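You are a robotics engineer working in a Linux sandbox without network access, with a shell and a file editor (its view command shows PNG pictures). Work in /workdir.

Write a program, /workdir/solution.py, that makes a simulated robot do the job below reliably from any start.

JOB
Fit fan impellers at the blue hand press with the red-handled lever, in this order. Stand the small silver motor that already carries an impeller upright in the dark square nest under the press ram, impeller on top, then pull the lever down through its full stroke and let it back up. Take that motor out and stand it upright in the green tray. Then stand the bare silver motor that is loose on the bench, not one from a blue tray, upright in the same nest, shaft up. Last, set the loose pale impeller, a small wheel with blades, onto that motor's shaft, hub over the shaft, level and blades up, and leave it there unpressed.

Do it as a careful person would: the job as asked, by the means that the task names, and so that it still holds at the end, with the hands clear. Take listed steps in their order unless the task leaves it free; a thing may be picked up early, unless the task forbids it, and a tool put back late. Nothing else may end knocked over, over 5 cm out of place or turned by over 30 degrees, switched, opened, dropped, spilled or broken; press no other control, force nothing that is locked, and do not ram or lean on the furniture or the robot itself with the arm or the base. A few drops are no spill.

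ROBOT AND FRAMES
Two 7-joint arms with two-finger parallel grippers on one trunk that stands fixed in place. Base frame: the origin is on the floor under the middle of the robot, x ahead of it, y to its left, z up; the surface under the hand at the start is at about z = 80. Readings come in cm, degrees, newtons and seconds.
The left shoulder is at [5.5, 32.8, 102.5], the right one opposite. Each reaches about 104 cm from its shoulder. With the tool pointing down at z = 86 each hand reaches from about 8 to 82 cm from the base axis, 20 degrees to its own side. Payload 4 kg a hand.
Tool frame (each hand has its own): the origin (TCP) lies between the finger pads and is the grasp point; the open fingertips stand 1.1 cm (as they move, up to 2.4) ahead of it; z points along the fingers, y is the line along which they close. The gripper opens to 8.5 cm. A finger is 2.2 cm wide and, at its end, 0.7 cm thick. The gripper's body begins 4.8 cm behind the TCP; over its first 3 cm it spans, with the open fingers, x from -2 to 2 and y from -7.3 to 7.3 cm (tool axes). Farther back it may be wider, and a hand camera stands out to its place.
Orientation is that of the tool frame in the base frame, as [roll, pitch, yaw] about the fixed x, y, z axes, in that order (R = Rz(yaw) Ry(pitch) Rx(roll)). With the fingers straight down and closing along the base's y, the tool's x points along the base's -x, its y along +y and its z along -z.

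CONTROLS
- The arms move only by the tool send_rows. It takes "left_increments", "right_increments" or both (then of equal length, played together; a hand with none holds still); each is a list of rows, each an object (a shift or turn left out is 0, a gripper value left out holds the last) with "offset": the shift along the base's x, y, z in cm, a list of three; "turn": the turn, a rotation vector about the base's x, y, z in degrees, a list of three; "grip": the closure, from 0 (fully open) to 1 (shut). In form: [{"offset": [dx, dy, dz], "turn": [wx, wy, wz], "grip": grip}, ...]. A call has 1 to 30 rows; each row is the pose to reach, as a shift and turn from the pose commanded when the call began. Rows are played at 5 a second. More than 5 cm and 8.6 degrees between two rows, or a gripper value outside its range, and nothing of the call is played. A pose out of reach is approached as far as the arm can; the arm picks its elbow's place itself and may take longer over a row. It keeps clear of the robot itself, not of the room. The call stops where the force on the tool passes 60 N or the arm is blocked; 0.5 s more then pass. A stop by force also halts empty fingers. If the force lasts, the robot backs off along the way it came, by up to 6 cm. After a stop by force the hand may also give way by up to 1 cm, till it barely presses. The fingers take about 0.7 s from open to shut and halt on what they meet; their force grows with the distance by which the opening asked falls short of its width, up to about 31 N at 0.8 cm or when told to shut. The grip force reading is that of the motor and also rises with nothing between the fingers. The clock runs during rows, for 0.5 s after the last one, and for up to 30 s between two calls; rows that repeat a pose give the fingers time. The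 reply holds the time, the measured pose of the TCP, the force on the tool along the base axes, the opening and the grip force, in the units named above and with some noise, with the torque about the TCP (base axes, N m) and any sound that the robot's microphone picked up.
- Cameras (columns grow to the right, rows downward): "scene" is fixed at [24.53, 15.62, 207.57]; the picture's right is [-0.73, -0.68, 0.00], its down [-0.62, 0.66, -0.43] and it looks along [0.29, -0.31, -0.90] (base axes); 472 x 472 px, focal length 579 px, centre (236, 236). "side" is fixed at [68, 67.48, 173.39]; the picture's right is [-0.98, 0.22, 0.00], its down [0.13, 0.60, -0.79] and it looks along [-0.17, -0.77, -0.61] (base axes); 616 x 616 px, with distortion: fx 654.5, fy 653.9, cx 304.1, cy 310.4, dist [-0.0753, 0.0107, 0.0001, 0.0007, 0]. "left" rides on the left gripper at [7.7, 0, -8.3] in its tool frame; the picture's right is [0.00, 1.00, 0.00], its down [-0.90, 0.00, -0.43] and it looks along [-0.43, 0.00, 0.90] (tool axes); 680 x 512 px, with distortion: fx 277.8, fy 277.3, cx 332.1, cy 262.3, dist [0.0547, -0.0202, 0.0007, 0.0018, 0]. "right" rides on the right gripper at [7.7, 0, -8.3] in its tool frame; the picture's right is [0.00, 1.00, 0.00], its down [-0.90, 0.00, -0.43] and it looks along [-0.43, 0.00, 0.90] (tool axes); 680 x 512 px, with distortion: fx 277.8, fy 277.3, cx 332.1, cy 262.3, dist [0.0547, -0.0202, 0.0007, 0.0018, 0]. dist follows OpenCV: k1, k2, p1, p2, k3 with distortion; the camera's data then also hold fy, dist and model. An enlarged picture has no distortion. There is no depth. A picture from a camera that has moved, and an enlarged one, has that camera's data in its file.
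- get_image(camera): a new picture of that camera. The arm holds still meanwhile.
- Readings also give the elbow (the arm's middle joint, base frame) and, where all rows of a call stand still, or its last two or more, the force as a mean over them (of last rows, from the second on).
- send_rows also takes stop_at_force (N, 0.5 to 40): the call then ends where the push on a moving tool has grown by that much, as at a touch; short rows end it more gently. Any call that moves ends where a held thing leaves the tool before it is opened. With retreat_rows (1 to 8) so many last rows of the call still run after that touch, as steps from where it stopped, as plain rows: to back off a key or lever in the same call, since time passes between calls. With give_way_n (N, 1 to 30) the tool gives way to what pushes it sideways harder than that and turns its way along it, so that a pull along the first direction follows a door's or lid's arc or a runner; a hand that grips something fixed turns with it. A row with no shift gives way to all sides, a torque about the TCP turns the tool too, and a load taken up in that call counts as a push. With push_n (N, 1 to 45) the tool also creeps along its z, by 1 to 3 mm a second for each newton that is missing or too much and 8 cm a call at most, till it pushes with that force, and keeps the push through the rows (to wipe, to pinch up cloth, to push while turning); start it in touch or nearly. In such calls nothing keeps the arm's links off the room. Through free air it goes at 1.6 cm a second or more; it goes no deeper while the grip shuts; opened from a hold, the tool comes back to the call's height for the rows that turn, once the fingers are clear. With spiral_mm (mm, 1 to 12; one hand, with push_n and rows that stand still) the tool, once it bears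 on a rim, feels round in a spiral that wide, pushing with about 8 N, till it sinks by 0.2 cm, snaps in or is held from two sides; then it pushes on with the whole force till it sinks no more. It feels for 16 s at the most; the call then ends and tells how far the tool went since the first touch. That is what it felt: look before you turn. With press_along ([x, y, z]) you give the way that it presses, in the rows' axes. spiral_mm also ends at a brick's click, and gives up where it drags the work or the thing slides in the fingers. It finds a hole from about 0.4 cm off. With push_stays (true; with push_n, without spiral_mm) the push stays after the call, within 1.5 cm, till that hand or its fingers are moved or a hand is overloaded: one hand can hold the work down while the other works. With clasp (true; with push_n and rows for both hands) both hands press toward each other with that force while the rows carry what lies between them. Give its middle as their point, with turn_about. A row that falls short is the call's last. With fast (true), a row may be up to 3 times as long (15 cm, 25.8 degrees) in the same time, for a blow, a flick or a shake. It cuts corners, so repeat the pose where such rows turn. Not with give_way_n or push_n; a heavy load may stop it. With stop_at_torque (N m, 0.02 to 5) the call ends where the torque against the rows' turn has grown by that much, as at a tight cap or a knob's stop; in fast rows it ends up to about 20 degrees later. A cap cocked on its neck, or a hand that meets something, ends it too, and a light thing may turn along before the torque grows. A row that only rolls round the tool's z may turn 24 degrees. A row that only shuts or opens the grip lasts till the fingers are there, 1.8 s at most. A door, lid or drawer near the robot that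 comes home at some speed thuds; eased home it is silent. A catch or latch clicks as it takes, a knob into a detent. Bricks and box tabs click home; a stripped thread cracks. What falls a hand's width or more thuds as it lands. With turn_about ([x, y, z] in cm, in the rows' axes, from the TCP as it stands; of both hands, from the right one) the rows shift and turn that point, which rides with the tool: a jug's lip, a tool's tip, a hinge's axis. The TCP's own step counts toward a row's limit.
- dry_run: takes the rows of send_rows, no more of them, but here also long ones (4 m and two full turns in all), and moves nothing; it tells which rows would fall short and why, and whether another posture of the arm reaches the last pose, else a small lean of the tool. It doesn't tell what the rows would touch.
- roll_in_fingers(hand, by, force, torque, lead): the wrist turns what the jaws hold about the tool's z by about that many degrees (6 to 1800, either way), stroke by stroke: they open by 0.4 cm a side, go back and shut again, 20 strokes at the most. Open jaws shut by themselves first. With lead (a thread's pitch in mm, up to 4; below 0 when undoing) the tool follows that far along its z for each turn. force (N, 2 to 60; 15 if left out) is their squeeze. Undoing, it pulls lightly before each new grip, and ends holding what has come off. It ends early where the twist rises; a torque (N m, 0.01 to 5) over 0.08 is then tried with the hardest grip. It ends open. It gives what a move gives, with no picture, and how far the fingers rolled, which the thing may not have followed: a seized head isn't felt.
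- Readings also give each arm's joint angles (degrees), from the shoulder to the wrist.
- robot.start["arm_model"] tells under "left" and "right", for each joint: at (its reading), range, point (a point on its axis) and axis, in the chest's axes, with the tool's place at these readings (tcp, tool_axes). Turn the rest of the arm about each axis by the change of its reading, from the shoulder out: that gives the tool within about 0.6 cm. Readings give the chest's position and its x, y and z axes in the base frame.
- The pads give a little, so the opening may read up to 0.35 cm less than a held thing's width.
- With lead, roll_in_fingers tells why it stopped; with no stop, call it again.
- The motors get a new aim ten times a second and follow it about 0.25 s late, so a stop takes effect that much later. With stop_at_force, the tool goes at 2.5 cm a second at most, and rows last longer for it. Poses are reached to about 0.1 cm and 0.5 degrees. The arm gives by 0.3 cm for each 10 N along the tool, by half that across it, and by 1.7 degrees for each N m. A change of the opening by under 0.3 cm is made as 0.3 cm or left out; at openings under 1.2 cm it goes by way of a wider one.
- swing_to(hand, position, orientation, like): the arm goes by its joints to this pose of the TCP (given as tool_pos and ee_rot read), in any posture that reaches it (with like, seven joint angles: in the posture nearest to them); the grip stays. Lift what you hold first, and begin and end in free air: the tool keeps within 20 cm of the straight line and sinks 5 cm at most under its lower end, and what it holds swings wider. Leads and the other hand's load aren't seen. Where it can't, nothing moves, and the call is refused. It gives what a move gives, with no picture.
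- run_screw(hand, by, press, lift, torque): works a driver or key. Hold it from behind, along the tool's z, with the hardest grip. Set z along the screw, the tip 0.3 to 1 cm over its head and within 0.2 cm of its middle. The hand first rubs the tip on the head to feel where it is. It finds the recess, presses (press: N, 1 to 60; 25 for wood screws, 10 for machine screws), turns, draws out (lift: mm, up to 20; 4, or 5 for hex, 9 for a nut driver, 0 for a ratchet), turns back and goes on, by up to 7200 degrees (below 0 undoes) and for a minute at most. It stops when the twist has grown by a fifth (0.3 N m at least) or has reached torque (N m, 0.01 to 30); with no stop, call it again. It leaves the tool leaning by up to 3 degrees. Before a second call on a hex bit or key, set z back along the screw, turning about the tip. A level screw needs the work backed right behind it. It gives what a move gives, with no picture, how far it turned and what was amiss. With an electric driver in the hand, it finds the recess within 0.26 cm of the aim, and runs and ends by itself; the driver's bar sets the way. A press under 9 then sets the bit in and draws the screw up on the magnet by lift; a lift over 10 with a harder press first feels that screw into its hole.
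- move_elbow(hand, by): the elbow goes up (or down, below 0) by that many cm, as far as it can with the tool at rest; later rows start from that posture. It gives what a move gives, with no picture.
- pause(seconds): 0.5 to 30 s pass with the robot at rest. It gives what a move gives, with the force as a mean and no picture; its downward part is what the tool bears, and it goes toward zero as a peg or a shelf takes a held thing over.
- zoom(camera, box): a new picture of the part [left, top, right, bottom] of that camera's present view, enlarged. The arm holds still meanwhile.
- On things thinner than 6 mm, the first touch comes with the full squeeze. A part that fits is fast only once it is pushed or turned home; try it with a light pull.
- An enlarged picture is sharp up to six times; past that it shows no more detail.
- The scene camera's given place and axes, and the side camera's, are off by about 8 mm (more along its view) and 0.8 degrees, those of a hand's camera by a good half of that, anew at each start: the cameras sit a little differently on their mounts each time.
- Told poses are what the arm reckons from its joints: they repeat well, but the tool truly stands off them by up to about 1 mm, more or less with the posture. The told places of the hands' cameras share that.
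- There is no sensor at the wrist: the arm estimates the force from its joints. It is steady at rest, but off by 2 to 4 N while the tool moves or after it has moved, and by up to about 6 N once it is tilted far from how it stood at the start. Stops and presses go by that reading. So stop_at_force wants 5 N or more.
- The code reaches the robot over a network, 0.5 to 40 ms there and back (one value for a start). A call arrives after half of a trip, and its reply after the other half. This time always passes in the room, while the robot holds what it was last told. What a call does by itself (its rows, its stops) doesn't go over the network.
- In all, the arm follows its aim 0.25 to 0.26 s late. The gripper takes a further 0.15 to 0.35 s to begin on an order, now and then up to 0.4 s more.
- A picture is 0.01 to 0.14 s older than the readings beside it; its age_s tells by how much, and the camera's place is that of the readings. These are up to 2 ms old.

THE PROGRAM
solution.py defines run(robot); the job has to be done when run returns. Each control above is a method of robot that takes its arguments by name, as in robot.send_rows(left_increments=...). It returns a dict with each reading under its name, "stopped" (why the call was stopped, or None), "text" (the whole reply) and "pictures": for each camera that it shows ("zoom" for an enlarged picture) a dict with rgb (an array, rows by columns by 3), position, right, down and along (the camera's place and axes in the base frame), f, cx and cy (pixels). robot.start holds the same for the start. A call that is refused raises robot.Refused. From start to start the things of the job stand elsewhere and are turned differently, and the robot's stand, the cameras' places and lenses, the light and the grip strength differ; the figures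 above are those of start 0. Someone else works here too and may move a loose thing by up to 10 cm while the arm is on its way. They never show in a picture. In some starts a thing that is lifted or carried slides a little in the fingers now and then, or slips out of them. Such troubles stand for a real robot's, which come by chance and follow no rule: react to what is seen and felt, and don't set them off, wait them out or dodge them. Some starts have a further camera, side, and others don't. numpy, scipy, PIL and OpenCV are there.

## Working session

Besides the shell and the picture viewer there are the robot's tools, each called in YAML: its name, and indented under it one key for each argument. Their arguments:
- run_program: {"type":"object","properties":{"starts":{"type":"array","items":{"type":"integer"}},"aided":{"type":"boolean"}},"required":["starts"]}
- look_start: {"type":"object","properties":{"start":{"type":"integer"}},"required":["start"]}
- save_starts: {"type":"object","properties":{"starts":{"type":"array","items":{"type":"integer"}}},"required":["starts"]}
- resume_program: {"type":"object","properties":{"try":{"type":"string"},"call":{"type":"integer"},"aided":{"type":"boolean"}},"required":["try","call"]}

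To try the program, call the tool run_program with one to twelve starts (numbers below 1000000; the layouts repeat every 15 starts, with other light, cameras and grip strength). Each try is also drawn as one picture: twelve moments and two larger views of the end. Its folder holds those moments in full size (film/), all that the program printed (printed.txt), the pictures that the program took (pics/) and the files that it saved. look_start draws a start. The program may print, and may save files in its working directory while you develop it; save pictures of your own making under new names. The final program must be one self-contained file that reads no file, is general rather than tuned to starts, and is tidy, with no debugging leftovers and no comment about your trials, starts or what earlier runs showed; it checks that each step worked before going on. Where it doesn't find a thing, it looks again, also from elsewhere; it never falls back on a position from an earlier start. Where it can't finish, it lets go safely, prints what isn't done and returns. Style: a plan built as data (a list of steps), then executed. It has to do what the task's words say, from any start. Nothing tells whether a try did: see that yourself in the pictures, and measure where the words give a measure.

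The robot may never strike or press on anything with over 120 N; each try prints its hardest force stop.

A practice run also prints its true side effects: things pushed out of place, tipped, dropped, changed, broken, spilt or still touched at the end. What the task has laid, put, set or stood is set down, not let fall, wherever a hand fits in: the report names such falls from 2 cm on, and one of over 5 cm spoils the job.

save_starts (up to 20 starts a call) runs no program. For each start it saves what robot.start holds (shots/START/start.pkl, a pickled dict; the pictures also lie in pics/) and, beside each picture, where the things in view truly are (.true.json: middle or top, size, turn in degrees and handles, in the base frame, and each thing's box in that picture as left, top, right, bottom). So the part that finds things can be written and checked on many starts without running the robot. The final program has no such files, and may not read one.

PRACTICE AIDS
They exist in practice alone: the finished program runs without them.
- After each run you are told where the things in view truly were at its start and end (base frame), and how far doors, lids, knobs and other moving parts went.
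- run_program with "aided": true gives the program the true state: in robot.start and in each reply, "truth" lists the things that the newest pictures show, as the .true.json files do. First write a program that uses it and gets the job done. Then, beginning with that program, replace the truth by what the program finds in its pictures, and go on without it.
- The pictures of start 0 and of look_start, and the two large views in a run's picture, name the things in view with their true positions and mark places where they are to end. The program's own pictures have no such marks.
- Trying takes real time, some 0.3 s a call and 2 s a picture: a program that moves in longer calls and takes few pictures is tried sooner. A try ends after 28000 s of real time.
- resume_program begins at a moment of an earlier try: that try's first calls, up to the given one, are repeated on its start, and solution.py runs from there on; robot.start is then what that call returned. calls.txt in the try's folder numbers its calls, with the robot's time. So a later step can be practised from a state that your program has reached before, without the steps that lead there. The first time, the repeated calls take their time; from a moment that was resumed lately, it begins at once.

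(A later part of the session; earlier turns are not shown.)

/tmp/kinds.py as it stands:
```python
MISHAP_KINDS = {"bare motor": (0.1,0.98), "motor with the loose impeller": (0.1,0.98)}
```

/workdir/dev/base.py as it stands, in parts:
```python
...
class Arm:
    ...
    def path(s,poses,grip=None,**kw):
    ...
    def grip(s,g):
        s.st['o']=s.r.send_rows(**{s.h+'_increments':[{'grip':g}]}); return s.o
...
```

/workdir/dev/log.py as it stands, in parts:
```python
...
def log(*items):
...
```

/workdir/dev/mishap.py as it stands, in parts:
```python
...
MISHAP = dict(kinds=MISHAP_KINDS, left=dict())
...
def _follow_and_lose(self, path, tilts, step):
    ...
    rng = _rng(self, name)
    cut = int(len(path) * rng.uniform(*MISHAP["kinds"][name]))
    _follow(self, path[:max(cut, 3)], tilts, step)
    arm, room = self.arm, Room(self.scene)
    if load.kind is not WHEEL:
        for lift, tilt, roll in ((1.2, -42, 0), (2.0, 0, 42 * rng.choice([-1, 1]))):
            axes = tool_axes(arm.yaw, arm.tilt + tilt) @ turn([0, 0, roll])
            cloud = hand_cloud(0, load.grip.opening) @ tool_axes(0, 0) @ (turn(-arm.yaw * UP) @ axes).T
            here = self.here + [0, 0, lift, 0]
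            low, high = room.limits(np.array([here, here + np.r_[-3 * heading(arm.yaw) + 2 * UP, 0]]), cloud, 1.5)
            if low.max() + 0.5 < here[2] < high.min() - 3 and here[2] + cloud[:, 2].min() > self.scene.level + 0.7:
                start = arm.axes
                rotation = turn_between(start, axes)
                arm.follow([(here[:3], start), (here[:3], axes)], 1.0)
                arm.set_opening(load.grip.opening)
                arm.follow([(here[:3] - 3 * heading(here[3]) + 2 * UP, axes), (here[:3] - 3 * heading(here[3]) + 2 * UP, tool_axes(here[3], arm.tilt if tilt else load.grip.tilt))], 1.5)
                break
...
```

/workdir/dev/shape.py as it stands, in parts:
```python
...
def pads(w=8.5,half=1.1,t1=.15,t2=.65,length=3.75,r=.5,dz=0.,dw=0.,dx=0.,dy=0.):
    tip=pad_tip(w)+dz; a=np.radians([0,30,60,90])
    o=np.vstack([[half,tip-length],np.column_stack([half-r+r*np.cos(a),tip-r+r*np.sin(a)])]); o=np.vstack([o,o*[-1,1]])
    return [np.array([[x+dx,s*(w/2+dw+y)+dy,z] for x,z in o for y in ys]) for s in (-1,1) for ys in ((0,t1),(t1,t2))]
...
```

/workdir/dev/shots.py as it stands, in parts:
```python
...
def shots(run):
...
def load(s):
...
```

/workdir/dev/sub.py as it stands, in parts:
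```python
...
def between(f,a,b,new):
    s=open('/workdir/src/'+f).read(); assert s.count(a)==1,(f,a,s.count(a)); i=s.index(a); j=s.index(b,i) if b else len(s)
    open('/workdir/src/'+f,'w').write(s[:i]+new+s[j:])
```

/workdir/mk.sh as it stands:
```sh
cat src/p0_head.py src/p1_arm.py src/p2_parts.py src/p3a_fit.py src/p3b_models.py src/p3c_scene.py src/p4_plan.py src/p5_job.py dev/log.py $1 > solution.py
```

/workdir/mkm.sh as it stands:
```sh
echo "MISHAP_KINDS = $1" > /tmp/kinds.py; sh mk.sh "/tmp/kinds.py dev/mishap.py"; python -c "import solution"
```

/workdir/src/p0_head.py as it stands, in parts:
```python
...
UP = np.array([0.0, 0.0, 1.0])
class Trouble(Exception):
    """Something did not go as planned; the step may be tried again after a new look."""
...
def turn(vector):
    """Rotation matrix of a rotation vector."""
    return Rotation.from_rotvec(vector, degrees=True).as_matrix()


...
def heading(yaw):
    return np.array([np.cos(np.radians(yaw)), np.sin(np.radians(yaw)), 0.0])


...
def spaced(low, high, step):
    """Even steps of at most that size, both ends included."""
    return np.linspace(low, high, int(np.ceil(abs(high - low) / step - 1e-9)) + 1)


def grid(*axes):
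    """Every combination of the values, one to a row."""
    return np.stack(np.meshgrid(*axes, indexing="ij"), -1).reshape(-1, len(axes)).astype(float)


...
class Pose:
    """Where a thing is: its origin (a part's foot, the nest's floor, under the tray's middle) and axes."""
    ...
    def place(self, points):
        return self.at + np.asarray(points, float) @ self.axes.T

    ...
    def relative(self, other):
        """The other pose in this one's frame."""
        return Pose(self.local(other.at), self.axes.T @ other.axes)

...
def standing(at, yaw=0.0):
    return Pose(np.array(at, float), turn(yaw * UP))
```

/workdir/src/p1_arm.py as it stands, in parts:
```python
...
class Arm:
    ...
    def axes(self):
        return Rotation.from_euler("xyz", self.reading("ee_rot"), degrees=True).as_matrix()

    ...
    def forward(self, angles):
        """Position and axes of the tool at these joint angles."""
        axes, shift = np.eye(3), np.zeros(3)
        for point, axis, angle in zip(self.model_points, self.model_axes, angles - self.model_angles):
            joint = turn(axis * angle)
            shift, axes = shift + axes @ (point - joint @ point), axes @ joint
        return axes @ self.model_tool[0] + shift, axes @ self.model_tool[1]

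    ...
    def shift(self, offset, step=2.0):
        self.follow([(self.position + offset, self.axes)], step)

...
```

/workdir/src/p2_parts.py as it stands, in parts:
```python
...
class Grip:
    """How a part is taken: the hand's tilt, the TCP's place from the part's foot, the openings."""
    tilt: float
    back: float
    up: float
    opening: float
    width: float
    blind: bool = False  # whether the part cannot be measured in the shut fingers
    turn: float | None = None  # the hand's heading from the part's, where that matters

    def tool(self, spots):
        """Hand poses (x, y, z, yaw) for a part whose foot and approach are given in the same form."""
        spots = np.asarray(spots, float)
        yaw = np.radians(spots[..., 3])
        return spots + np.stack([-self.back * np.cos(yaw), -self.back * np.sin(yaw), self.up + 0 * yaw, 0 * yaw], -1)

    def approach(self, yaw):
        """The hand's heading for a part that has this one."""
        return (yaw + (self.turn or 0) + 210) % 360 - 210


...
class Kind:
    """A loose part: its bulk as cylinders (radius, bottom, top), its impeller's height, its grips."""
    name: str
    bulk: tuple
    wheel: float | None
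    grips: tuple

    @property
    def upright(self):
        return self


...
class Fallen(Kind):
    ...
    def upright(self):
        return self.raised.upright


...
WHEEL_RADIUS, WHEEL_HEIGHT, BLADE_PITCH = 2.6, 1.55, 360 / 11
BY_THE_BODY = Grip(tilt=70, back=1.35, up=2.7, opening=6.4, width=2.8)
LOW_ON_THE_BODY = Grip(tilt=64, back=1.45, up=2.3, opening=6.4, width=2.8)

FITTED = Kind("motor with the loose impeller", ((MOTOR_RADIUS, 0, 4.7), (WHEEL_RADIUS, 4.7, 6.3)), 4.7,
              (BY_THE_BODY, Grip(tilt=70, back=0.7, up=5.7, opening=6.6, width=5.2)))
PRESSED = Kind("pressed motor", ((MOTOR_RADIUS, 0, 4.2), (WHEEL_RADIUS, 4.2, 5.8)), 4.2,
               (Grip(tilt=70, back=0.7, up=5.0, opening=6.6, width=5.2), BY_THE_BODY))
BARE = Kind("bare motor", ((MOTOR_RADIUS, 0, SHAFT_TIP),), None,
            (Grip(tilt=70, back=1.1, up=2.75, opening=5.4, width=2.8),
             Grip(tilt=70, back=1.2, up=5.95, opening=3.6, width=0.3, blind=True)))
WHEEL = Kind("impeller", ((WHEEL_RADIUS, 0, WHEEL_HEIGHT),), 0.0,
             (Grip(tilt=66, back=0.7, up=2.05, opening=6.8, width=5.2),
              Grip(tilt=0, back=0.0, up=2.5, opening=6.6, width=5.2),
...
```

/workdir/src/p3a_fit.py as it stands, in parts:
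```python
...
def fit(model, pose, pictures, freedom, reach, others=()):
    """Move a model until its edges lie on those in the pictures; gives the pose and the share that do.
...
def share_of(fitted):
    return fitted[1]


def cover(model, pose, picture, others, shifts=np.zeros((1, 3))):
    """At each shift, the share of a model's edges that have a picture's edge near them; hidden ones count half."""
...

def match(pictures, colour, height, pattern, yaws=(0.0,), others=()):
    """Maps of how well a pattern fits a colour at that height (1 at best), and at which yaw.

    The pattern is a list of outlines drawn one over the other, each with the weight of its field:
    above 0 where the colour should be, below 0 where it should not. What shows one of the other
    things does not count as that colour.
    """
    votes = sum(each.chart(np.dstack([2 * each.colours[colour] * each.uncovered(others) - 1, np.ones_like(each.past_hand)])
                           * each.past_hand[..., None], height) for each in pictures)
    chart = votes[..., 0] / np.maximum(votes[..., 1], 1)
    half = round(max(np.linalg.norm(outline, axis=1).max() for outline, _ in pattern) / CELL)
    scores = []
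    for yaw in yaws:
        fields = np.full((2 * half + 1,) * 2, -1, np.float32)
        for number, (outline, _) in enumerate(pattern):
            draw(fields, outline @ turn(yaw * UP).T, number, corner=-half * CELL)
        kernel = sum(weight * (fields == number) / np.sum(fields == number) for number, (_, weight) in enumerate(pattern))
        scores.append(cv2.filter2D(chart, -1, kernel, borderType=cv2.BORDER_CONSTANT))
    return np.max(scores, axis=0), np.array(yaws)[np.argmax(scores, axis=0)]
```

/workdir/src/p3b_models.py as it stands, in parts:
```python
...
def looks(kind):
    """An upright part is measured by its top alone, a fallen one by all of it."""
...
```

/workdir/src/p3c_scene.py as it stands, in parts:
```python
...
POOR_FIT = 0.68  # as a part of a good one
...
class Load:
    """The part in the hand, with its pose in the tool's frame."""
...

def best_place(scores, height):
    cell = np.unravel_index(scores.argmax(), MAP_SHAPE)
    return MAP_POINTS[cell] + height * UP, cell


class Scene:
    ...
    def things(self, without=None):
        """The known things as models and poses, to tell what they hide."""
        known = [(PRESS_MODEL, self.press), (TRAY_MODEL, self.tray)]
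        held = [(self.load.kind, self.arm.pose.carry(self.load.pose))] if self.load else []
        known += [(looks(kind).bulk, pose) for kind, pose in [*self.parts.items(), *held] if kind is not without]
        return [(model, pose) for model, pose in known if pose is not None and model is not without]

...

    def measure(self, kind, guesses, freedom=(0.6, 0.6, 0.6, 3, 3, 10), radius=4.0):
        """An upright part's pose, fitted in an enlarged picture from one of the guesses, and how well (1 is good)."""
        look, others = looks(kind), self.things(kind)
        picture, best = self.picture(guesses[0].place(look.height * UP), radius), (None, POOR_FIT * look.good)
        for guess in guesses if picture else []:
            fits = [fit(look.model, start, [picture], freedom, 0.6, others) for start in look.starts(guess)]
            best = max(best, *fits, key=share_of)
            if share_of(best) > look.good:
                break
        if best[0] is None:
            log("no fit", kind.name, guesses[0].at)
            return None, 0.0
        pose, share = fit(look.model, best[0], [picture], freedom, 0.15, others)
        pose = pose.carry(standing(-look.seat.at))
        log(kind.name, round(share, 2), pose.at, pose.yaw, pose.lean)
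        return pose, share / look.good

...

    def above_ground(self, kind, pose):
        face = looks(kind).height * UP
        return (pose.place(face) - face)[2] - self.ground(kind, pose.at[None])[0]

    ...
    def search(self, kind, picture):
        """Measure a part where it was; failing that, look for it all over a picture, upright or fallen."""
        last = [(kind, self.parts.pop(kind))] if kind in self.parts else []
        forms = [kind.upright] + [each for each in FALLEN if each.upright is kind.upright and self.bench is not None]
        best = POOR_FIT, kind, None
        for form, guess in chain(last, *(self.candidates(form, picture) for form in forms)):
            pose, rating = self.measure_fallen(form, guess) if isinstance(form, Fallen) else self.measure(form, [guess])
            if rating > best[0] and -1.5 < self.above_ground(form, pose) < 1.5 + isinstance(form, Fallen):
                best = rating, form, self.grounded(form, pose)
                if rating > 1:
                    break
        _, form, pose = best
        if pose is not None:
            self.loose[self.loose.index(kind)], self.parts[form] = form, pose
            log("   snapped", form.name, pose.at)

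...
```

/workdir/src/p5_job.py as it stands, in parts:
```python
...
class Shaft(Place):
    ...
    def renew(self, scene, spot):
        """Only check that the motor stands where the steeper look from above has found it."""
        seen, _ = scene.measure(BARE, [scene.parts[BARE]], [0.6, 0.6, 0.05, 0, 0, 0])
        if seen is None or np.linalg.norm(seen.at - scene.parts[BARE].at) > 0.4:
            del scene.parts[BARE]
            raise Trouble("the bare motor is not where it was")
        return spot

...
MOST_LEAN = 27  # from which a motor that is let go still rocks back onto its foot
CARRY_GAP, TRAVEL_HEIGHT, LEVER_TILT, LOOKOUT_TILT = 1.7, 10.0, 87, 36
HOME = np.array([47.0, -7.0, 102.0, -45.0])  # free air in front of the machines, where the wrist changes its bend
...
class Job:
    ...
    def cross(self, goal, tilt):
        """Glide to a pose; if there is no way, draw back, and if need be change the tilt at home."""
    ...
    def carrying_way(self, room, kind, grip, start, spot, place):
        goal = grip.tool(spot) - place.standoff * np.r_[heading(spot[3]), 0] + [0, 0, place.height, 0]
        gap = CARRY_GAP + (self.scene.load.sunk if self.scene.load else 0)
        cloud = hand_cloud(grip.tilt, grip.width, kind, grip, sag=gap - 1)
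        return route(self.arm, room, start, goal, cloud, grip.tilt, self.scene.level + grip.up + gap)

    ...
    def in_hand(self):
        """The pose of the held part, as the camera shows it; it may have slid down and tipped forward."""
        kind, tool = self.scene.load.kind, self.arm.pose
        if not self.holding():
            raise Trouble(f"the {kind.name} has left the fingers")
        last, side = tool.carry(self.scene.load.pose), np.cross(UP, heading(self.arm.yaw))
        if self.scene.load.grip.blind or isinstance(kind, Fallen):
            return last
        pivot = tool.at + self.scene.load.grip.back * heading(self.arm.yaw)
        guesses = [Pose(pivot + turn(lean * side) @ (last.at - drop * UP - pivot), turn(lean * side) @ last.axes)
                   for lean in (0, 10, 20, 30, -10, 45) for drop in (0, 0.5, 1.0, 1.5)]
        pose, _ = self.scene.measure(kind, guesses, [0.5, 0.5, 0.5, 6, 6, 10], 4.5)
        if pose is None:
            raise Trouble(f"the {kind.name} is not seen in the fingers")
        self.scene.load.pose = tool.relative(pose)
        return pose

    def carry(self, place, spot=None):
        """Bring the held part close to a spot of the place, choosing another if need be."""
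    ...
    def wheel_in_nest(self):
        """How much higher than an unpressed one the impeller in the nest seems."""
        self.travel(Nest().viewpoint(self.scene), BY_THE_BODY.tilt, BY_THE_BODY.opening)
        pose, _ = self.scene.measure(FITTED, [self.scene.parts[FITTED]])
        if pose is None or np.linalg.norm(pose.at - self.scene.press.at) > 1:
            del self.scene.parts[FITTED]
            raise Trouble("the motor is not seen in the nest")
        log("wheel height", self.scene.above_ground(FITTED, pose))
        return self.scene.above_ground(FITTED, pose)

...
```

```bash
cd /workdir; cat > /tmp/e.py <<'E'
import sys; sys.path.insert(0,'dev'); from sub import *
sub('p3a_fit.py',('''def match(pictures,''','''def overlays(model, poses, shifts, picture, others, count):
    """The few of these poses that cover the most edges, each at its best shift."""
    covers = np.array([cover(model, pose, picture, others, shifts) for pose in poses])
    return [Pose(poses[best].at + shifts[covers[best].argmax()], poses[best].axes)
            for best in np.argsort(-covers.max(1))[:count]]


def match(pictures,'''))
between('p3c_scene.py','    def measure(self, kind, guesses','    def above_ground','''    def fit_part(self, kind, starts, picture, freedom):
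        """An upright part's pose, fitted from the best of these starts, and how well (1 is good); None if poorly."""
        look, others = looks(kind), self.things(kind)
        pose, share = max((fit(look.model, start, [picture], freedom, 0.6, others) for start in starts), key=share_of)
        if share < POOR_FIT * look.good:
            log("no fit", kind.name, starts[0].at)
            return None, 0.0
        pose, share = fit(look.model, pose, [picture], freedom, 0.15, others)
        pose = pose.carry(standing(-look.seat.at))
        log(kind.name, round(share, 2), pose.at, pose.yaw, pose.lean)
        return pose, share / look.good

    def measure(self, kind, guess, freedom=(0.6, 0.6, 0.6, 3, 3, 10)):
        """Fit an upright part in an enlarged picture of where it is thought to be."""
        picture = self.picture(guess.place(looks(kind).height * UP))
        return self.fit_part(kind, looks(kind).starts(guess), picture, freedom) if picture else (None, 0.0)

    def measure_held(self):
        """Fit the part in the fingers, where it may have slid and tipped between the pads."""
        kind, last, freedom = self.load.kind, self.arm.pose.carry(self.load.pose), [0.5, 0.5, 0.5, 6, 6, 10]
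        look, ahead = looks(kind), standing(self.arm.position, self.arm.yaw)
        picture = self.picture(last.place(look.height * UP), 4.5)
        best = self.fit_part(kind, look.starts(last), picture, freedom)
        if share_of(best) < 1:
            pivot = ahead.place([self.load.grip.back, 0, 0])
            tips = [turn(lean * ahead.axes[:, 1]) for lean in spaced(-40, 60, 10)]
            starts = [start for tip in tips for start in look.starts(Pose(pivot + tip @ (last.at - pivot), tip @ last.axes))]
            shifts = grid(spaced(-2.4, 2.4, 0.15), [-0.2, 0, 0.2], spaced(-2.4, 0.3, 0.3)) @ ahead.axes.T
            starts = overlays(look.model, starts, shifts, picture, self.things(kind), 6)
            best = max(best, self.fit_part(kind, starts, picture, freedom), key=share_of)
        return best

    def measure_fallen(self, kind, guess):
        """Fit a fallen part, which may lie any way round and some way off the guess."""
        look, others = looks(kind), self.things(kind)
        picture = self.picture(guess.place(look.height * UP), 7.0)
        if picture is None:
            return None, 0.0
        turns = [standing(guess.at, yaw).carry(look.seat) for yaw in spaced(0, 350, 10)]
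        shifts = grid(spaced(-3, 3, 0.2), spaced(-3, 3, 0.2), [0])
        starts = [guess.carry(look.seat), *overlays(look.model, turns, shifts, picture, others, 8)]
        poses = [fit(look.model, start.carry(standing([0, 0, 0], spin)), [picture], [0.6, 0.6, 0.6, 8, 8, 10], 0.6, others)[0]
                 for start in starts for spin in look.spins]
        pose, share = max([(pose, cover(look.model, pose, picture, others)[0]) for pose in poses], key=share_of)
        middle, (x, y, _) = pose.place(kind.upright.bulk[-1][2] / 2 * UP), pose.axes[:, 2]
        log(kind.name, round(share, 2), middle - look.height * UP, np.degrees(np.arctan2(y, x)), pose.lean)
        return standing(middle - look.height * UP, np.degrees(np.arctan2(y, x))), (share / look.good) ** 2

''')
sub('p3c_scene.py',('self.measure_fallen(form, guess) if isinstance(form, Fallen) else self.measure(form, [guess])','(self.measure_fallen if isinstance(form, Fallen) else self.measure)(form, guess)'))
between('p3c_scene.py','''
    @property
    def sunk(self):''','''

def best_place''','')
between('p5_job.py','''        last, side = tool.carry''','''        if pose is None:
            raise Trouble(f"the {kind.name} is not seen in the''','''        if self.scene.load.grip.blind or isinstance(kind, Fallen):
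            return tool.carry(self.scene.load.pose)
        pose, _ = self.scene.measure_held()
''')
sub('p5_job.py',('scene.measure(BARE, [scene.parts[BARE]],','scene.measure(BARE, scene.parts[BARE],'),
 ('self.scene.measure(FITTED, [self.scene.parts[FITTED]])','self.scene.measure(FITTED, self.scene.parts[FITTED])'),
 ('''        gap = CARRY_GAP + (self.scene.load.sunk if self.scene.load else 0)
''','''        gap = grip.slide + 0.2
'''),
 ('CARRY_GAP, TRAVEL_HEIGHT, LEVER_TILT, LOOKOUT_TILT = 1.7, 10.0, 87, 36','TRAVEL_HEIGHT, LEVER_TILT, LOOKOUT_TILT = 10.0, 87, 36'),
 ('"""The pose of the held part, as the camera shows it; it may have slid down and tipped forward."""','"""The pose of the held part, as the camera shows it."""'))
sub('p2_parts.py',('''where that matters
''','''where that matters
    slide: float = 2.3  # how far the part can sink in the fingers and still be held
'''),
('''BY_THE_BODY = Grip(tilt=70, back=1.35, up=2.7, opening=6.4, width=2.8)
''','''BY_THE_BODY = Grip(tilt=70, back=1.35, up=2.7, opening=6.4, width=2.8, slide=1.8)
'''),
('''(Grip(tilt=70, back=0.7, up=5.0, opening=6.6, width=5.2), BY_THE_BODY))''','''(Grip(tilt=70, back=1.35, up=2.55, opening=6.4, width=2.8, slide=1.8),
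                Grip(tilt=70, back=0.7, up=5.0, opening=6.6, width=5.2)))'''),
('(Grip(tilt=66, back=0.7, up=2.05, opening=6.8, width=5.2),','(Grip(tilt=66, back=0.7, up=2.05, opening=6.8, width=5.2, slide=1.5),'))
E
python /tmp/e.py; sh mk.sh; cat > dev/held.py <<'E'
import sys,time,re,glob; sys.path.insert(0,'/workdir/dev')
from shots import *
def test(run,t,kind,g):
    s=min((s for s in shots(run) if s['args']),key=lambda s:abs(s['time']-t))
    pic,sc,d=load(s); tool=S.Pose(*s['tool'])
    yaw=np.degrees(np.arctan2(tool.axes[1,2],tool.axes[0,2])); h=S.heading(yaw); side=np.cross(S.UP,h)
    sc.arm.yaw=yaw; sc.arm.position=tool.at
    base=tool.at+g.back*h-g.up*S.UP; sc.load=S.Load(kind,g,tool.relative(S.standing(base)))
    t0=time.time(); p,r=sc.measure_held(); B=np.array([h,side,S.UP]).T
    print(run,t,kind.name,round(r,2),p and ((p.at-base)@B).round(2),p and (p.axes[:,2]@B).round(2),round(time.time()-t0,1))
if __name__=='__main__':
    for run,t in (('030_start94',163),('030_start92',441),('030_start92',451)): test(run,t,S.PRESSED,S.PRESSED.grips[1])
    for run,k in (('026_start61',S.FITTED),('026_start63',S.FITTED),('030_start92',S.FITTED),('027_start68',S.BARE),('030_start90',S.BARE),('030_start91',S.BARE),('030_start91',S.WHEEL)):
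        L=open(f'/workdir/runs/{run}/log.txt').read().split('\n'); i=[i for i,l in enumerate(L) if 'TAKEN '+k.name in l][0]
        l=[l for l in L[i+1:] if re.match(r'\d+ '+k.name+r' [\d.]+ \[',l) and float(l.split('[')[1].split()[2][:-1])>82][0]
        test(run,int(l.split()[0]),k,k.grips[0])
E
python dev/held.py
```

```text
030_start94 163 pressed motor 1.23 [ 0.36  0.34 -1.79] [-0.16 -0.06  0.98] 3.5
030_start92 441 pressed motor 1.27 [-0.57  0.18 -1.46] [-0.21 -0.03  0.98] 3.4
030_start92 451 pressed motor 1.25 [-0.51  0.14 -1.39] [-0.22 -0.02  0.97] 3.5
026_start61 104 motor with the loose impeller 1.4 [-0.02  0.   -0.04] [-0. -0.  1.] 0.3
026_start63 99 motor with the loose impeller 1.4 [-0.03  0.    0.  ] [-0. -0.  1.] 0.4
030_start92 69 motor with the loose impeller 1.29 [-1.26 -0.02 -1.11] [0.34 0.   0.94] 3.3
027_start68 172 bare motor 1.19 [-2.39  0.02 -0.68] [ 0.69 -0.01  0.72] 0.9
030_start90 181 bare motor 1.25 [-2.53 -0.05 -0.72] [0.7  0.01 0.72] 0.7
030_start91 182 bare motor 1.33 [-0.05  0.02 -0.11] [ 0.01 -0.01  1.  ] 0.1
030_start91 217 impeller 1.2 [-0.01  0.02 -0.04] [-0.   -0.01  1.  ] 0.3
```

```bash
cd /workdir; python - <<'E'
s=open('dev/mishap.py').read()
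s=s.replace("here = self.here + [0, 0, lift, 0]","here = self.here + [0, 0, lift + MISHAP['kinds'].get('high', 0), 0]")
open('dev/mishap.py','w').write(s)
E
sh mkm.sh '{"bare motor": (0.15,0.3), "high": 4.0}' && echo built
```

```text
built
```

run_program:
  starts: [86,89]

```text
start 86: the program ran to its end; ended at 362 s after 216 calls; force stops 0; side effects: none; picture: runs/031_start86/film.png
truly, at the start (base frame, cm): motor with loose impeller middle [54.9, 22.8, 82.6], turned 72.0 degrees; arbor press nest top [68.0, 8.0, 83.8], turned -90.0 degrees; arbor press lever middle [74.5, 2.0, 116.3], turned to -0.0 degrees (shut 0.0, open 100.0); passed tray top [39.5, -21.6, 80.4], turned 87.0 degrees; untested small motor middle [54.5, 16.0, 82.6], turned -14.0 degrees; unchecked impeller middle [40.7, -1.4, 80.8], turned 124.0 degrees; impeller middle [54.9, 22.8, 85.5], slid to 0.0 (shut 0.0, open 0.5); motor reject tray middle [40.0, -47.3, 82.5], turned 0.0 degrees; passed tray middle [39.5, -21.6, 81.5], turned 87.0 degrees; motor tester ram middle [70.0, -25.0, 103.9], slid to 0.0 (shut 0.0, open 8.5); arbor press ram middle [68.0, 8.0, 106.5], slid to -0.0 (shut 0.0, open 6.0); motor tester power switch middle [67.5, -37.7, 84.8], turned to 0.0 degrees (shut 0.0, open 70.0); motor tester start button middle [68.1, -43.0, 84.5], slid to -0.0 (shut 0.0, open 0.4)
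truly, at the end (base frame, cm): motor with loose impeller middle [42.9, -26.0, 83.0], turned 94.0 degrees; arbor press nest top [68.0, 8.0, 83.8], turned -90.0 degrees; arbor press lever middle [74.5, 2.0, 116.3], turned to -0.0 degrees (shut 0.0, open 100.0); passed tray top [39.5, -21.6, 80.4], turned 87.0 degrees; untested small motor middle [68.2, 8.0, 86.4], turned 19.0 degrees; unchecked impeller middle [68.2, 7.9, 89.9], turned -159.0 degrees; arbor press ram middle [68.0, 8.0, 106.5], slid to 0.0 (shut 0.0, open 6.0); passed tray middle [39.5, -21.6, 81.5], turned 87.0 degrees; motor tester ram middle [70.0, -25.0, 103.9], slid to 0.0 (shut 0.0, open 8.5); impeller middle [42.9, -26.0, 85.4], slid to 0.5 (shut 0.0, open 0.5); motor bench tools drawer middle [42.0, -18.0, 69.0], slid to 0.0 (shut 0.0, open 35.2); to check tray middle [38.0, -72.3, 81.5], turned -90.0 degrees; motor reject tray middle [40.0, -47.3, 82.5], turned 0.0 degrees
truly, parts that move: arbor press lever turns from 0 (shut) to 100 (open) degrees: -0 at the start, -0 to 100 on the way, -0 at the end; impeller slides from 0 (shut) to 5 (open) mm: 0 at the start, 0 to 5 on the way, 5 at the end; motor tester ram slides from 0 (shut) to 85 (open) mm: 0 at the start, 0 to 0 on the way, 0 at the end; arbor press ram slides from 0 (shut) to 60 (open) mm: -0 at the start, -0 to 60 on the way, 0 at the end; motor tester power switch turns from 0 (shut) to 70 (open) degrees: 0 at the start, 0 to 0 on the way, 0 at the end; motor tester start button slides from 0 (shut) to 4 (open) mm: -0 at the start, -0 to -0 on the way, -0 at the end; impeller balancer power switch turns from 0 (shut) to 70 (open) degrees: 0 at the start, 0 to 0 on the way, 0 at the end; motor bench tools drawer slides from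 0 (shut) to 352 (open) mm: 0 at the start, 0 to 0 on the way, 0 at the end
Trouble while trying to stand the bare motor in the nest: practice mishap.
The job is done.

start 89: the program ran to its end; ended at 373 s after 220 calls; force stops 0; side effects: none; picture: runs/031_start89/film.png
truly, at the start (base frame, cm): motor with loose impeller middle [66.6, 20.7, 82.6], turned -122.0 degrees; arbor press nest top [83.0, 13.0, 83.8], turned -90.0 degrees; arbor press lever middle [89.5, 7.0, 116.3], turned to -0.0 degrees (shut 0.0, open 100.0); passed tray top [57.6, -26.4, 80.4], turned 14.0 degrees; untested small motor middle [54.6, 21.7, 82.6], turned 120.0 degrees; unchecked impeller middle [54.6, -9.0, 80.8], turned 91.0 degrees; passed tray middle [57.6, -26.4, 81.5], turned 14.0 degrees; impeller middle [66.6, 20.7, 85.5], slid to 0.0 (shut 0.0, open 0.5); motor reject tray middle [58.4, -52.0, 82.5], turned 0.0 degrees
truly, at the end (base frame, cm): motor with loose impeller middle [66.3, -26.4, 83.0], turned -156.0 degrees; arbor press nest top [83.0, 13.0, 83.8], turned -90.0 degrees; arbor press lever middle [89.5, 7.0, 116.3], turned to -0.0 degrees (shut 0.0, open 100.0); passed tray top [57.6, -26.4, 80.4], turned 14.0 degrees; untested small motor middle [83.0, 13.1, 86.4], turned 146.0 degrees; unchecked impeller middle [82.9, 13.1, 89.9], turned 93.0 degrees; arbor press ram middle [83.0, 13.0, 106.5], slid to 0.0 (shut 0.0, open 6.0); motor tester ram middle [85.0, -20.0, 103.9], slid to 0.0 (shut 0.0, open 8.5); motor bench tools drawer middle [57.0, -13.0, 69.0], slid to 0.0 (shut 0.0, open 35.2); impeller middle [66.3, -26.4, 85.4], slid to 0.5 (shut 0.0, open 0.5)
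truly, parts that move: arbor press lever turns from 0 (shut) to 100 (open) degrees: -0 at the start, -0 to 99.8 on the way, -0 at the end; impeller slides from 0 (shut) to 5 (open) mm: 0 at the start, 0 to 5 on the way, 5 at the end; arbor press ram slides from 0 (shut) to 60 (open) mm: -0 at the start, -0 to 59.9 on the way, 0 at the end; motor bench tools drawer slides from 0 (shut) to 352 (open) mm: 0 at the start, 0 to 0 on the way, 0 at the end; motor tester ram slides from 0 (shut) to 85 (open) mm: 0 at the start, 0 to 0 on the way, 0 at the end; motor tester power switch turns from 0 (shut) to 70 (open) degrees: 0 at the start, 0 to 0 on the way, 0 at the end; motor tester start button slides from 0 (shut) to 4 (open) mm: -0 at the start, -0 to -0 on the way, -0 at the end; impeller balancer power switch turns from 0 (shut) to 70 (open) degrees: 0 at the start, 0 to 0 on the way, 0 at the end
Trouble while trying to stand the bare motor in the nest: practice mishap.
The job is done.
```

```bash
cd /workdir; grep -h "MISHAP\|heard\|TAKEN" runs/031_start8[69]/log.txt; sh mk.sh; python -c "import solution; print('clean')"
```

```text
62 TAKEN motor with the loose impeller 70 2.70 2.75
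105 >> heard: thud
139 TAKEN pressed motor 70 2.55 2.72
174 TAKEN bare motor 70 2.75 2.72
184 MISHAP bare motor [52.98 11.28 92.90 27.21]
212 TAKEN fallen bare motor 66 2.27 2.69
252 TAKEN fallen bare motor -26 2.85 2.72
303 TAKEN bare motor 70 2.75 2.65
337 TAKEN impeller 66 2.05 5.17
64 TAKEN motor with the loose impeller 70 2.70 2.73
107 >> heard: thud
137 TAKEN pressed motor 70 2.55 2.75
172 TAKEN bare motor 70 2.75 2.73
182 MISHAP bare motor [56.78 17.62 92.46 24.25]
220 TAKEN fallen bare motor 66 2.27 2.75
261 TAKEN fallen bare motor -26 2.85 2.68
315 TAKEN bare motor 70 2.75 2.64
349 TAKEN impeller 66 2.05 5.08
clean
```

```bash
cd /workdir; grep -h -B2 -A5 "heard" runs/031_start86/log.txt; grep -c heard runs/030_*/log.txt; sed -n 52,72p runs/031_start86/calls.txt
```

```text
83 wheel height 0.13
102 lever 87 87.08 3.67
105 >> heard: thud
105 lever 99 98.13 8.22
106 lever 102 100.60 10.63
108 lever 105 101.61 24.03
126 motor with the loose impeller 0.66 [68.25 7.76 83.74] -7.93 0.37
126 wheel height -0.53
runs/030_start86/log.txt:1
runs/030_start87/log.txt:1
runs/030_start88/log.txt:1
runs/030_start89/log.txt:1
runs/030_start90/log.txt:0
runs/030_start91/log.txt:1
runs/030_start92/log.txt:1
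runs/030_start93/log.txt:1
runs/030_start94/log.txt:1
runs/030_start95/log.txt:1
runs/030_start96/log.txt:1
runs/030_start97/log.txt:1
52 81.6 s zoom
53 83.0 s pause
54 83.0 s zoom
55 88.8 s send_rows
56 90.5 s send_rows
57 93.8 s send_rows
58 95.2 s send_rows
59 101.5 s send_rows
60 105.2 s send_rows
61 106.5 s send_rows
62 108.3 s send_rows
63 110.6 s send_rows
64 116.7 s send_rows
65 118.0 s send_rows
66 120.3 s send_rows
67 125.3 s send_rows
68 126.3 s pause
69 126.3 s zoom
70 131.4 s send_rows
71 132.5 s pause
72 132.5 s get_image
```

run_program:
  starts: [92,94,93,72,63,90]

```text
start 92: the program ran to its end; ended at 284 s after 172 calls; force stops 0; side effects: none; picture: runs/032_start92/film.png
truly, at the start (base frame, cm): motor with loose impeller middle [56.8, 9.9, 82.6], turned 165.0 degrees; arbor press nest top [68.0, 3.0, 83.8], turned -90.0 degrees; arbor press lever middle [74.5, -3.0, 116.3], turned to -0.0 degrees (shut 0.0, open 100.0); passed tray top [50.0, -42.3, 80.4], turned -102.0 degrees; untested small motor middle [64.5, -7.0, 82.6], turned 7.0 degrees; unchecked impeller middle [50.0, -22.0, 80.8], turned -64.0 degrees; motor tester ram middle [70.0, -30.0, 103.9], slid to 0.0 (shut 0.0, open 8.5); passed tray middle [50.0, -42.3, 81.5], turned -102.0 degrees; impeller middle [56.8, 9.9, 85.5], slid to 0.0 (shut 0.0, open 0.5); motor tester power switch middle [67.5, -42.7, 84.8], turned to 0.0 degrees (shut 0.0, open 70.0); arbor press ram middle [68.0, 3.0, 106.5], slid to -0.0 (shut 0.0, open 6.0); motor tester start button middle [68.1, -48.0, 84.5], slid to -0.0 (shut 0.0, open 0.4)
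truly, at the end (base frame, cm): motor with loose impeller middle [52.5, -47.3, 83.0], turned 115.0 degrees; arbor press nest top [68.0, 3.0, 83.8], turned -90.0 degrees; arbor press lever middle [74.5, -3.0, 116.3], turned to -0.0 degrees (shut 0.0, open 100.0); passed tray top [50.0, -42.3, 80.4], turned -102.0 degrees; untested small motor middle [68.0, 3.0, 86.4], turned 17.0 degrees; unchecked impeller middle [68.0, 3.0, 89.9], turned -41.0 degrees; arbor press ram middle [68.0, 3.0, 106.5], slid to 0.0 (shut 0.0, open 6.0); motor tester ram middle [70.0, -30.0, 103.9], slid to 0.0 (shut 0.0, open 8.5); motor bench tools drawer middle [42.0, -23.0, 69.0], slid to 0.0 (shut 0.0, open 35.2); motor reject tray middle [40.0, -68.7, 82.5], turned 0.0 degrees
truly, parts that move: arbor press lever turns from 0 (shut) to 100 (open) degrees: -0 at the start, -0 to 100 on the way, -0 at the end; motor tester ram slides from 0 (shut) to 85 (open) mm: 0 at the start, 0 to 0 on the way, 0 at the end; impeller slides from 0 (shut) to 5 (open) mm: 0 at the start, 0 to 5 on the way, 5 at the end; motor tester power switch turns from 0 (shut) to 70 (open) degrees: 0 at the start, 0 to 0 on the way, 0 at the end; arbor press ram slides from 0 (shut) to 60 (open) mm: -0 at the start, -0 to 60 on the way, 0 at the end; motor tester start button slides from 0 (shut) to 4 (open) mm: -0 at the start, -0 to -0 on the way, -0 at the end; impeller balancer power switch turns from 0 (shut) to 70 (open) degrees: 0 at the start, 0 to 0 on the way, 0 at the end; motor bench tools drawer slides from 0 (shut) to 352 (open) mm: 0 at the start, 0 to 0 on the way, 0 at the end
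The job is done.

start 94: the program ran to its end; ended at 241 s after 147 calls; force stops 0; side effects: none; picture: runs/032_start94/film.png
truly, at the start (base frame, cm): motor with loose impeller middle [59.3, 27.4, 82.6], turned 174.0 degrees; arbor press nest top [68.0, 8.0, 83.8], turned -90.0 degrees; arbor press lever middle [74.5, 2.0, 116.3], turned to -0.0 degrees (shut 0.0, open 100.0); passed tray top [35.1, -25.1, 80.4], turned 153.0 degrees; untested small motor middle [43.4, -8.0, 82.6], turned -25.0 degrees; unchecked impeller middle [50.0, -0.7, 80.8], turned 171.0 degrees; passed tray middle [35.1, -25.1, 81.5], turned 153.0 degrees; motor reject tray middle [40.0, -47.8, 82.5], turned 0.0 degrees; motor tester ram middle [70.0, -25.0, 103.9], slid to 0.0 (shut 0.0, open 8.5); impeller middle [59.3, 27.4, 85.5], slid to 0.0 (shut 0.0, open 0.5); arbor press ram middle [68.0, 8.0, 106.5], slid to -0.0 (shut 0.0, open 6.0); motor tester power switch middle [67.5, -37.7, 84.8], turned to 0.0 degrees (shut 0.0, open 70.0); motor tester start button middle [68.1, -43.0, 84.5], slid to -0.0 (shut 0.0, open 0.4)
truly, at the end (base frame, cm): motor with loose impeller middle [39.8, -31.4, 83.0], turned 162.0 degrees; arbor press nest top [68.0, 8.0, 83.8], turned -90.0 degrees; arbor press lever middle [74.5, 2.0, 116.3], turned to -0.0 degrees (shut 0.0, open 100.0); passed tray top [35.1, -25.1, 80.4], turned 154.0 degrees; untested small motor middle [68.0, 8.1, 86.4], turned 54.0 degrees; unchecked impeller middle [68.0, 8.1, 89.9], turned 149.0 degrees; arbor press ram middle [68.0, 8.0, 106.5], slid to 0.0 (shut 0.0, open 6.0); motor tester ram middle [70.0, -25.0, 103.9], slid to 0.0 (shut 0.0, open 8.5); motor bench tools drawer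 middle [42.0, -18.0, 69.0], slid to 0.0 (shut 0.0, open 35.2); passed tray middle [35.1, -25.1, 81.5], turned 154.0 degrees; to check tray middle [38.0, -72.8, 81.5], turned -90.0 degrees; impeller middle [39.8, -31.4, 85.4], slid to 0.5 (shut 0.0, open 0.5); motor reject tray middle [40.0, -47.8, 82.5], turned 0.0 degrees
truly, parts that move: arbor press lever turns from 0 (shut) to 100 (open) degrees: -0 at the start, -0 to 100 on the way, -0 at the end; motor tester ram slides from 0 (shut) to 85 (open) mm: 0 at the start, 0 to 0 on the way, 0 at the end; impeller slides from 0 (shut) to 5 (open) mm: 0 at the start, 0 to 5 on the way, 5 at the end; arbor press ram slides from 0 (shut) to 60 (open) mm: -0 at the start, -0 to 60 on the way, 0 at the end; motor tester power switch turns from 0 (shut) to 70 (open) degrees: 0 at the start, 0 to 0 on the way, 0 at the end; motor tester start button slides from 0 (shut) to 4 (open) mm: -0 at the start, -0 to -0 on the way, -0 at the end; impeller balancer power switch turns from 0 (shut) to 70 (open) degrees: 0 at the start, 0 to 0 on the way, 0 at the end; motor bench tools drawer slides from 0 (shut) to 352 (open) mm: 0 at the start, 0 to 0 on the way, 0 at the end
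The job is done.

start 93: the program ran to its end; ended at 261 s after 158 calls; force stops 0; side effects: none; picture: runs/032_start93/film.png
truly, at the start (base frame, cm): motor with loose impeller middle [51.6, 8.8, 82.6], turned -58.0 degrees; arbor press nest top [68.0, 8.0, 83.8], turned -90.0 degrees; arbor press lever middle [74.5, 2.0, 116.3], turned to -0.0 degrees (shut 0.0, open 100.0); passed tray top [39.9, -24.6, 80.4], turned -136.0 degrees; untested small motor middle [44.6, 20.5, 82.6], turned 142.0 degrees; unchecked impeller middle [45.3, -3.3, 80.8], turned 5.0 degrees; passed tray middle [39.9, -24.6, 81.5], turned -136.0 degrees; motor tester ram middle [70.0, -25.0, 103.9], slid to 0.0 (shut 0.0, open 8.5); motor reject tray middle [40.0, -51.1, 82.5], turned 0.0 degrees; impeller middle [51.6, 8.8, 85.5], slid to 0.0 (shut 0.0, open 0.5); arbor press ram middle [68.0, 8.0, 106.5], slid to -0.0 (shut 0.0, open 6.0); motor tester power switch middle [67.5, -37.7, 84.8], turned to 0.0 degrees (shut 0.0, open 70.0); motor tester start button middle [68.1, -43.0, 84.5], slid to -0.0 (shut 0.0, open 0.4)
truly, at the end (base frame, cm): motor with loose impeller middle [39.2, -29.8, 83.0], turned -152.0 degrees; arbor press nest top [68.0, 8.0, 83.8], turned -90.0 degrees; arbor press lever middle [74.5, 2.0, 116.3], turned to -0.0 degrees (shut 0.0, open 100.0); passed tray top [39.9, -24.6, 80.4], turned -136.0 degrees; untested small motor middle [68.0, 8.0, 86.4], turned 91.0 degrees; unchecked impeller middle [68.0, 8.1, 89.9], turned 29.0 degrees; arbor press ram middle [68.0, 8.0, 106.5], slid to 0.0 (shut 0.0, open 6.0); motor tester ram middle [70.0, -25.0, 103.9], slid to 0.0 (shut 0.0, open 8.5); motor bench tools drawer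 middle [42.0, -18.0, 69.0], slid to 0.0 (shut 0.0, open 35.2); passed tray middle [39.9, -24.6, 81.5], turned -136.0 degrees; impeller middle [39.2, -29.8, 85.4], slid to 0.5 (shut 0.0, open 0.5); motor reject tray middle [40.0, -51.1, 82.5], turned 0.0 degrees; to check tray middle [38.0, -76.1, 81.5], turned -90.0 degrees
truly, parts that move: arbor press lever turns from 0 (shut) to 100 (open) degrees: -0 at the start, -0 to 100 on the way, -0 at the end; motor tester ram slides from 0 (shut) to 85 (open) mm: 0 at the start, 0 to 0 on the way, 0 at the end; impeller slides from 0 (shut) to 5 (open) mm: 0 at the start, 0 to 5 on the way, 5 at the end; arbor press ram slides from 0 (shut) to 60 (open) mm: -0 at the start, -0 to 60 on the way, 0 at the end; motor tester power switch turns from 0 (shut) to 70 (open) degrees: 0 at the start, 0 to 0 on the way, 0 at the end; motor tester start button slides from 0 (shut) to 4 (open) mm: -0 at the start, -0 to -0 on the way, -0 at the end; impeller balancer power switch turns from 0 (shut) to 70 (open) degrees: 0 at the start, 0 to 0 on the way, 0 at the end; motor bench tools drawer slides from 0 (shut) to 352 (open) mm: 0 at the start, 0 to 0 on the way, 0 at the end
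Trouble while trying to set the loose impeller on its shaft: the arm was stopped: stopped in row 15 (left hand): the held thing left the tool; the commanded pose is now the measured one.
The job is done.

start 72: the program ran to its end; ended at 249 s after 149 calls; force stops 0; side effects: none; picture: runs/032_start72/film.png
truly, at the start (base frame, cm): motor with loose impeller middle [48.7, 25.9, 82.6], turned 24.0 degrees; arbor press nest top [68.0, 13.0, 83.8], turned -90.0 degrees; arbor press lever middle [74.5, 7.0, 116.3], turned to -0.0 degrees (shut 0.0, open 100.0); passed tray top [41.3, -24.1, 80.4], turned -95.0 degrees; untested small motor middle [51.1, 32.9, 82.6], turned -143.0 degrees; unchecked impeller middle [41.4, -5.9, 80.8], turned -26.0 degrees; impeller middle [48.7, 25.9, 85.5], slid to 0.0 (shut 0.0, open 0.5); passed tray middle [41.3, -24.1, 81.5], turned -95.0 degrees; motor reject tray middle [40.0, -46.2, 82.5], turned 0.0 degrees; motor tester ram middle [70.0, -20.0, 103.9], slid to 0.0 (shut 0.0, open 8.5); arbor press ram middle [68.0, 13.0, 106.5], slid to -0.0 (shut 0.0, open 6.0); motor tester power switch middle [67.5, -32.7, 84.8], turned to 0.0 degrees (shut 0.0, open 70.0); motor tester start button middle [68.1, -38.0, 84.5], slid to -0.0 (shut 0.0, open 0.4)
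truly, at the end (base frame, cm): motor with loose impeller middle [44.5, -28.5, 83.0], turned -38.0 degrees; arbor press nest top [68.0, 13.0, 83.8], turned -90.0 degrees; arbor press lever middle [74.5, 7.0, 116.3], turned to -0.0 degrees (shut 0.0, open 100.0); passed tray top [41.3, -24.1, 80.4], turned -95.0 degrees; untested small motor middle [67.9, 13.1, 86.4], turned -163.0 degrees; unchecked impeller middle [67.9, 13.1, 89.9], turned 46.0 degrees; arbor press ram middle [68.0, 13.0, 106.5], slid to 0.0 (shut 0.0, open 6.0); motor tester ram middle [70.0, -20.0, 103.9], slid to 0.0 (shut 0.0, open 8.5); to check tray middle [38.0, -71.2, 81.5], turned -90.0 degrees; motor bench tools drawer middle [42.0, -13.0, 69.0], slid to 0.0 (shut 0.0, open 35.2); motor reject tray middle [40.0, -46.2, 82.5], turned 0.0 degrees; passed tray middle [41.3, -24.1, 81.5], turned -95.0 degrees
truly, parts that move: arbor press lever turns from 0 (shut) to 100 (open) degrees: -0 at the start, -0 to 100 on the way, -0 at the end; impeller slides from 0 (shut) to 5 (open) mm: 0 at the start, 0 to 5 on the way, 5 at the end; motor tester ram slides from 0 (shut) to 85 (open) mm: 0 at the start, 0 to 0 on the way, 0 at the end; arbor press ram slides from 0 (shut) to 60 (open) mm: -0 at the start, -0 to 60 on the way, 0 at the end; motor tester power switch turns from 0 (shut) to 70 (open) degrees: 0 at the start, 0 to 0 on the way, 0 at the end; motor tester start button slides from 0 (shut) to 4 (open) mm: -0 at the start, -0 to -0 on the way, -0 at the end; impeller balancer power switch turns from 0 (shut) to 70 (open) degrees: 0 at the start, 0 to 0 on the way, 0 at the end; motor bench tools drawer slides from 0 (shut) to 352 (open) mm: 0 at the start, 0 to 0 on the way, 0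 at the end
The job is done.

start 63: the program ran to its end; ended at 241 s after 144 calls; force stops 0; side effects: none; picture: runs/032_start63/film.png
truly, at the start (base frame, cm): motor with loose impeller middle [51.6, 8.8, 82.6], turned -58.0 degrees; arbor press nest top [68.0, 8.0, 83.8], turned -90.0 degrees; arbor press lever middle [74.5, 2.0, 116.3], turned to -0.0 degrees (shut 0.0, open 100.0); passed tray top [39.9, -24.6, 80.4], turned -136.0 degrees; untested small motor middle [44.6, 20.5, 82.6], turned 142.0 degrees; unchecked impeller middle [45.3, -3.3, 80.8], turned 5.0 degrees; passed tray middle [39.9, -24.6, 81.5], turned -136.0 degrees; motor tester ram middle [70.0, -25.0, 103.9], slid to 0.0 (shut 0.0, open 8.5); motor reject tray middle [40.0, -51.1, 82.5], turned 0.0 degrees; impeller middle [51.6, 8.8, 85.5], slid to 0.0 (shut 0.0, open 0.5); arbor press ram middle [68.0, 8.0, 106.5], slid to -0.0 (shut 0.0, open 6.0); motor tester power switch middle [67.5, -37.7, 84.8], turned to 0.0 degrees (shut 0.0, open 70.0); motor tester start button middle [68.1, -43.0, 84.5], slid to -0.0 (shut 0.0, open 0.4)
truly, at the end (base frame, cm): motor with loose impeller middle [38.3, -29.2, 83.0], turned -134.0 degrees; arbor press nest top [68.0, 8.0, 83.8], turned -90.0 degrees; arbor press lever middle [74.5, 2.0, 116.3], turned to -0.0 degrees (shut 0.0, open 100.0); passed tray top [39.9, -24.6, 80.4], turned -136.0 degrees; untested small motor middle [68.0, 7.9, 86.4], turned 102.0 degrees; unchecked impeller middle [68.0, 8.0, 89.9], turned 72.0 degrees; arbor press ram middle [68.0, 8.0, 106.5], slid to 0.0 (shut 0.0, open 6.0); motor tester ram middle [70.0, -25.0, 103.9], slid to 0.0 (shut 0.0, open 8.5); motor bench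 tools drawer middle [42.0, -18.0, 69.0], slid to 0.0 (shut 0.0, open 35.2); passed tray middle [39.9, -24.6, 81.5], turned -136.0 degrees; motor reject tray middle [40.0, -51.1, 82.5], turned 0.0 degrees; to check tray middle [38.0, -76.1, 81.5], turned -90.0 degrees; impeller middle [38.3, -29.2, 85.4], slid to 0.5 (shut 0.0, open 0.5)
truly, parts that move: arbor press lever turns from 0 (shut) to 100 (open) degrees: -0 at the start, -0 to 100 on the way, -0 at the end; motor tester ram slides from 0 (shut) to 85 (open) mm: 0 at the start, 0 to 0 on the way, 0 at the end; impeller slides from 0 (shut) to 5 (open) mm: 0 at the start, 0 to 5 on the way, 5 at the end; arbor press ram slides from 0 (shut) to 60 (open) mm: -0 at the start, -0 to 60 on the way, 0 at the end; motor tester power switch turns from 0 (shut) to 70 (open) degrees: 0 at the start, 0 to 0 on the way, 0 at the end; motor tester start button slides from 0 (shut) to 4 (open) mm: -0 at the start, -0 to -0 on the way, -0 at the end; impeller balancer power switch turns from 0 (shut) to 70 (open) degrees: 0 at the start, 0 to 0 on the way, 0 at the end; motor bench tools drawer slides from 0 (shut) to 352 (open) mm: 0 at the start, 0 to 0 on the way, 0 at the end
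The job is done.

start 90: the program ran to its end; ended at 241 s after 148 calls; force stops 0; side effects: none; picture: runs/032_start90/film.png
truly, at the start (base frame, cm): motor with loose impeller middle [56.9, 0.5, 82.6], turned 3.0 degrees; arbor press nest top [68.0, 3.0, 83.8], turned -90.0 degrees; arbor press lever middle [74.5, -3.0, 116.3], turned to -0.0 degrees (shut 0.0, open 100.0); passed tray top [49.2, -45.5, 80.4], turned -92.0 degrees; untested small motor middle [47.2, -18.0, 82.6], turned 145.0 degrees; unchecked impeller middle [40.6, -13.8, 80.8], turned 82.0 degrees; motor tester ram middle [70.0, -30.0, 103.9], slid to 0.0 (shut 0.0, open 8.5); passed tray middle [49.2, -45.5, 81.5], turned -92.0 degrees; motor tester power switch middle [67.5, -42.7, 84.8], turned to 0.0 degrees (shut 0.0, open 70.0); arbor press ram middle [68.0, 3.0, 106.5], slid to -0.0 (shut 0.0, open 6.0); motor tester start button middle [68.1, -48.0, 84.5], slid to -0.0 (shut 0.0, open 0.4)
truly, at the end (base frame, cm): motor with loose impeller middle [51.1, -51.3, 83.0], turned -50.0 degrees; arbor press nest top [68.0, 3.0, 83.8], turned -90.0 degrees; arbor press lever middle [74.5, -3.0, 116.3], turned to -0.0 degrees (shut 0.0, open 100.0); passed tray top [49.2, -45.5, 80.4], turned -92.0 degrees; untested small motor middle [67.9, 2.9, 86.4], turned 178.0 degrees; unchecked impeller middle [67.8, 2.9, 89.9], turned 151.0 degrees; arbor press ram middle [68.0, 3.0, 106.5], slid to 0.0 (shut 0.0, open 6.0); motor tester ram middle [70.0, -30.0, 103.9], slid to 0.0 (shut 0.0, open 8.5); motor bench tools drawer middle [42.0, -23.0, 69.0], slid to 0.0 (shut 0.0, open 35.2); motor reject tray middle [40.0, -68.3, 82.5], turned 0.0 degrees
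truly, parts that move: arbor press lever turns from 0 (shut) to 100 (open) degrees: -0 at the start, -0 to 100 on the way, -0 at the end; motor tester ram slides from 0 (shut) to 85 (open) mm: 0 at the start, 0 to 0 on the way, 0 at the end; motor tester power switch turns from 0 (shut) to 70 (open) degrees: 0 at the start, 0 to 0 on the way, 0 at the end; arbor press ram slides from 0 (shut) to 60 (open) mm: -0 at the start, -0 to 60 on the way, 0 at the end; motor tester start button slides from 0 (shut) to 4 (open) mm: -0 at the start, -0 to -0 on the way, -0 at the end; impeller balancer power switch turns from 0 (shut) to 70 (open) degrees: 0 at the start, 0 to 0 on the way, 0 at the end; impeller slides from 0 (shut) to 5 (open) mm: 0 at the start, 0 to 5 on the way, 5 at the end; motor bench tools drawer slides from 0 (shut) to 352 (open) mm: 0 at the start, 0 to 0 on the way, 0 at the end
The job is done.
```

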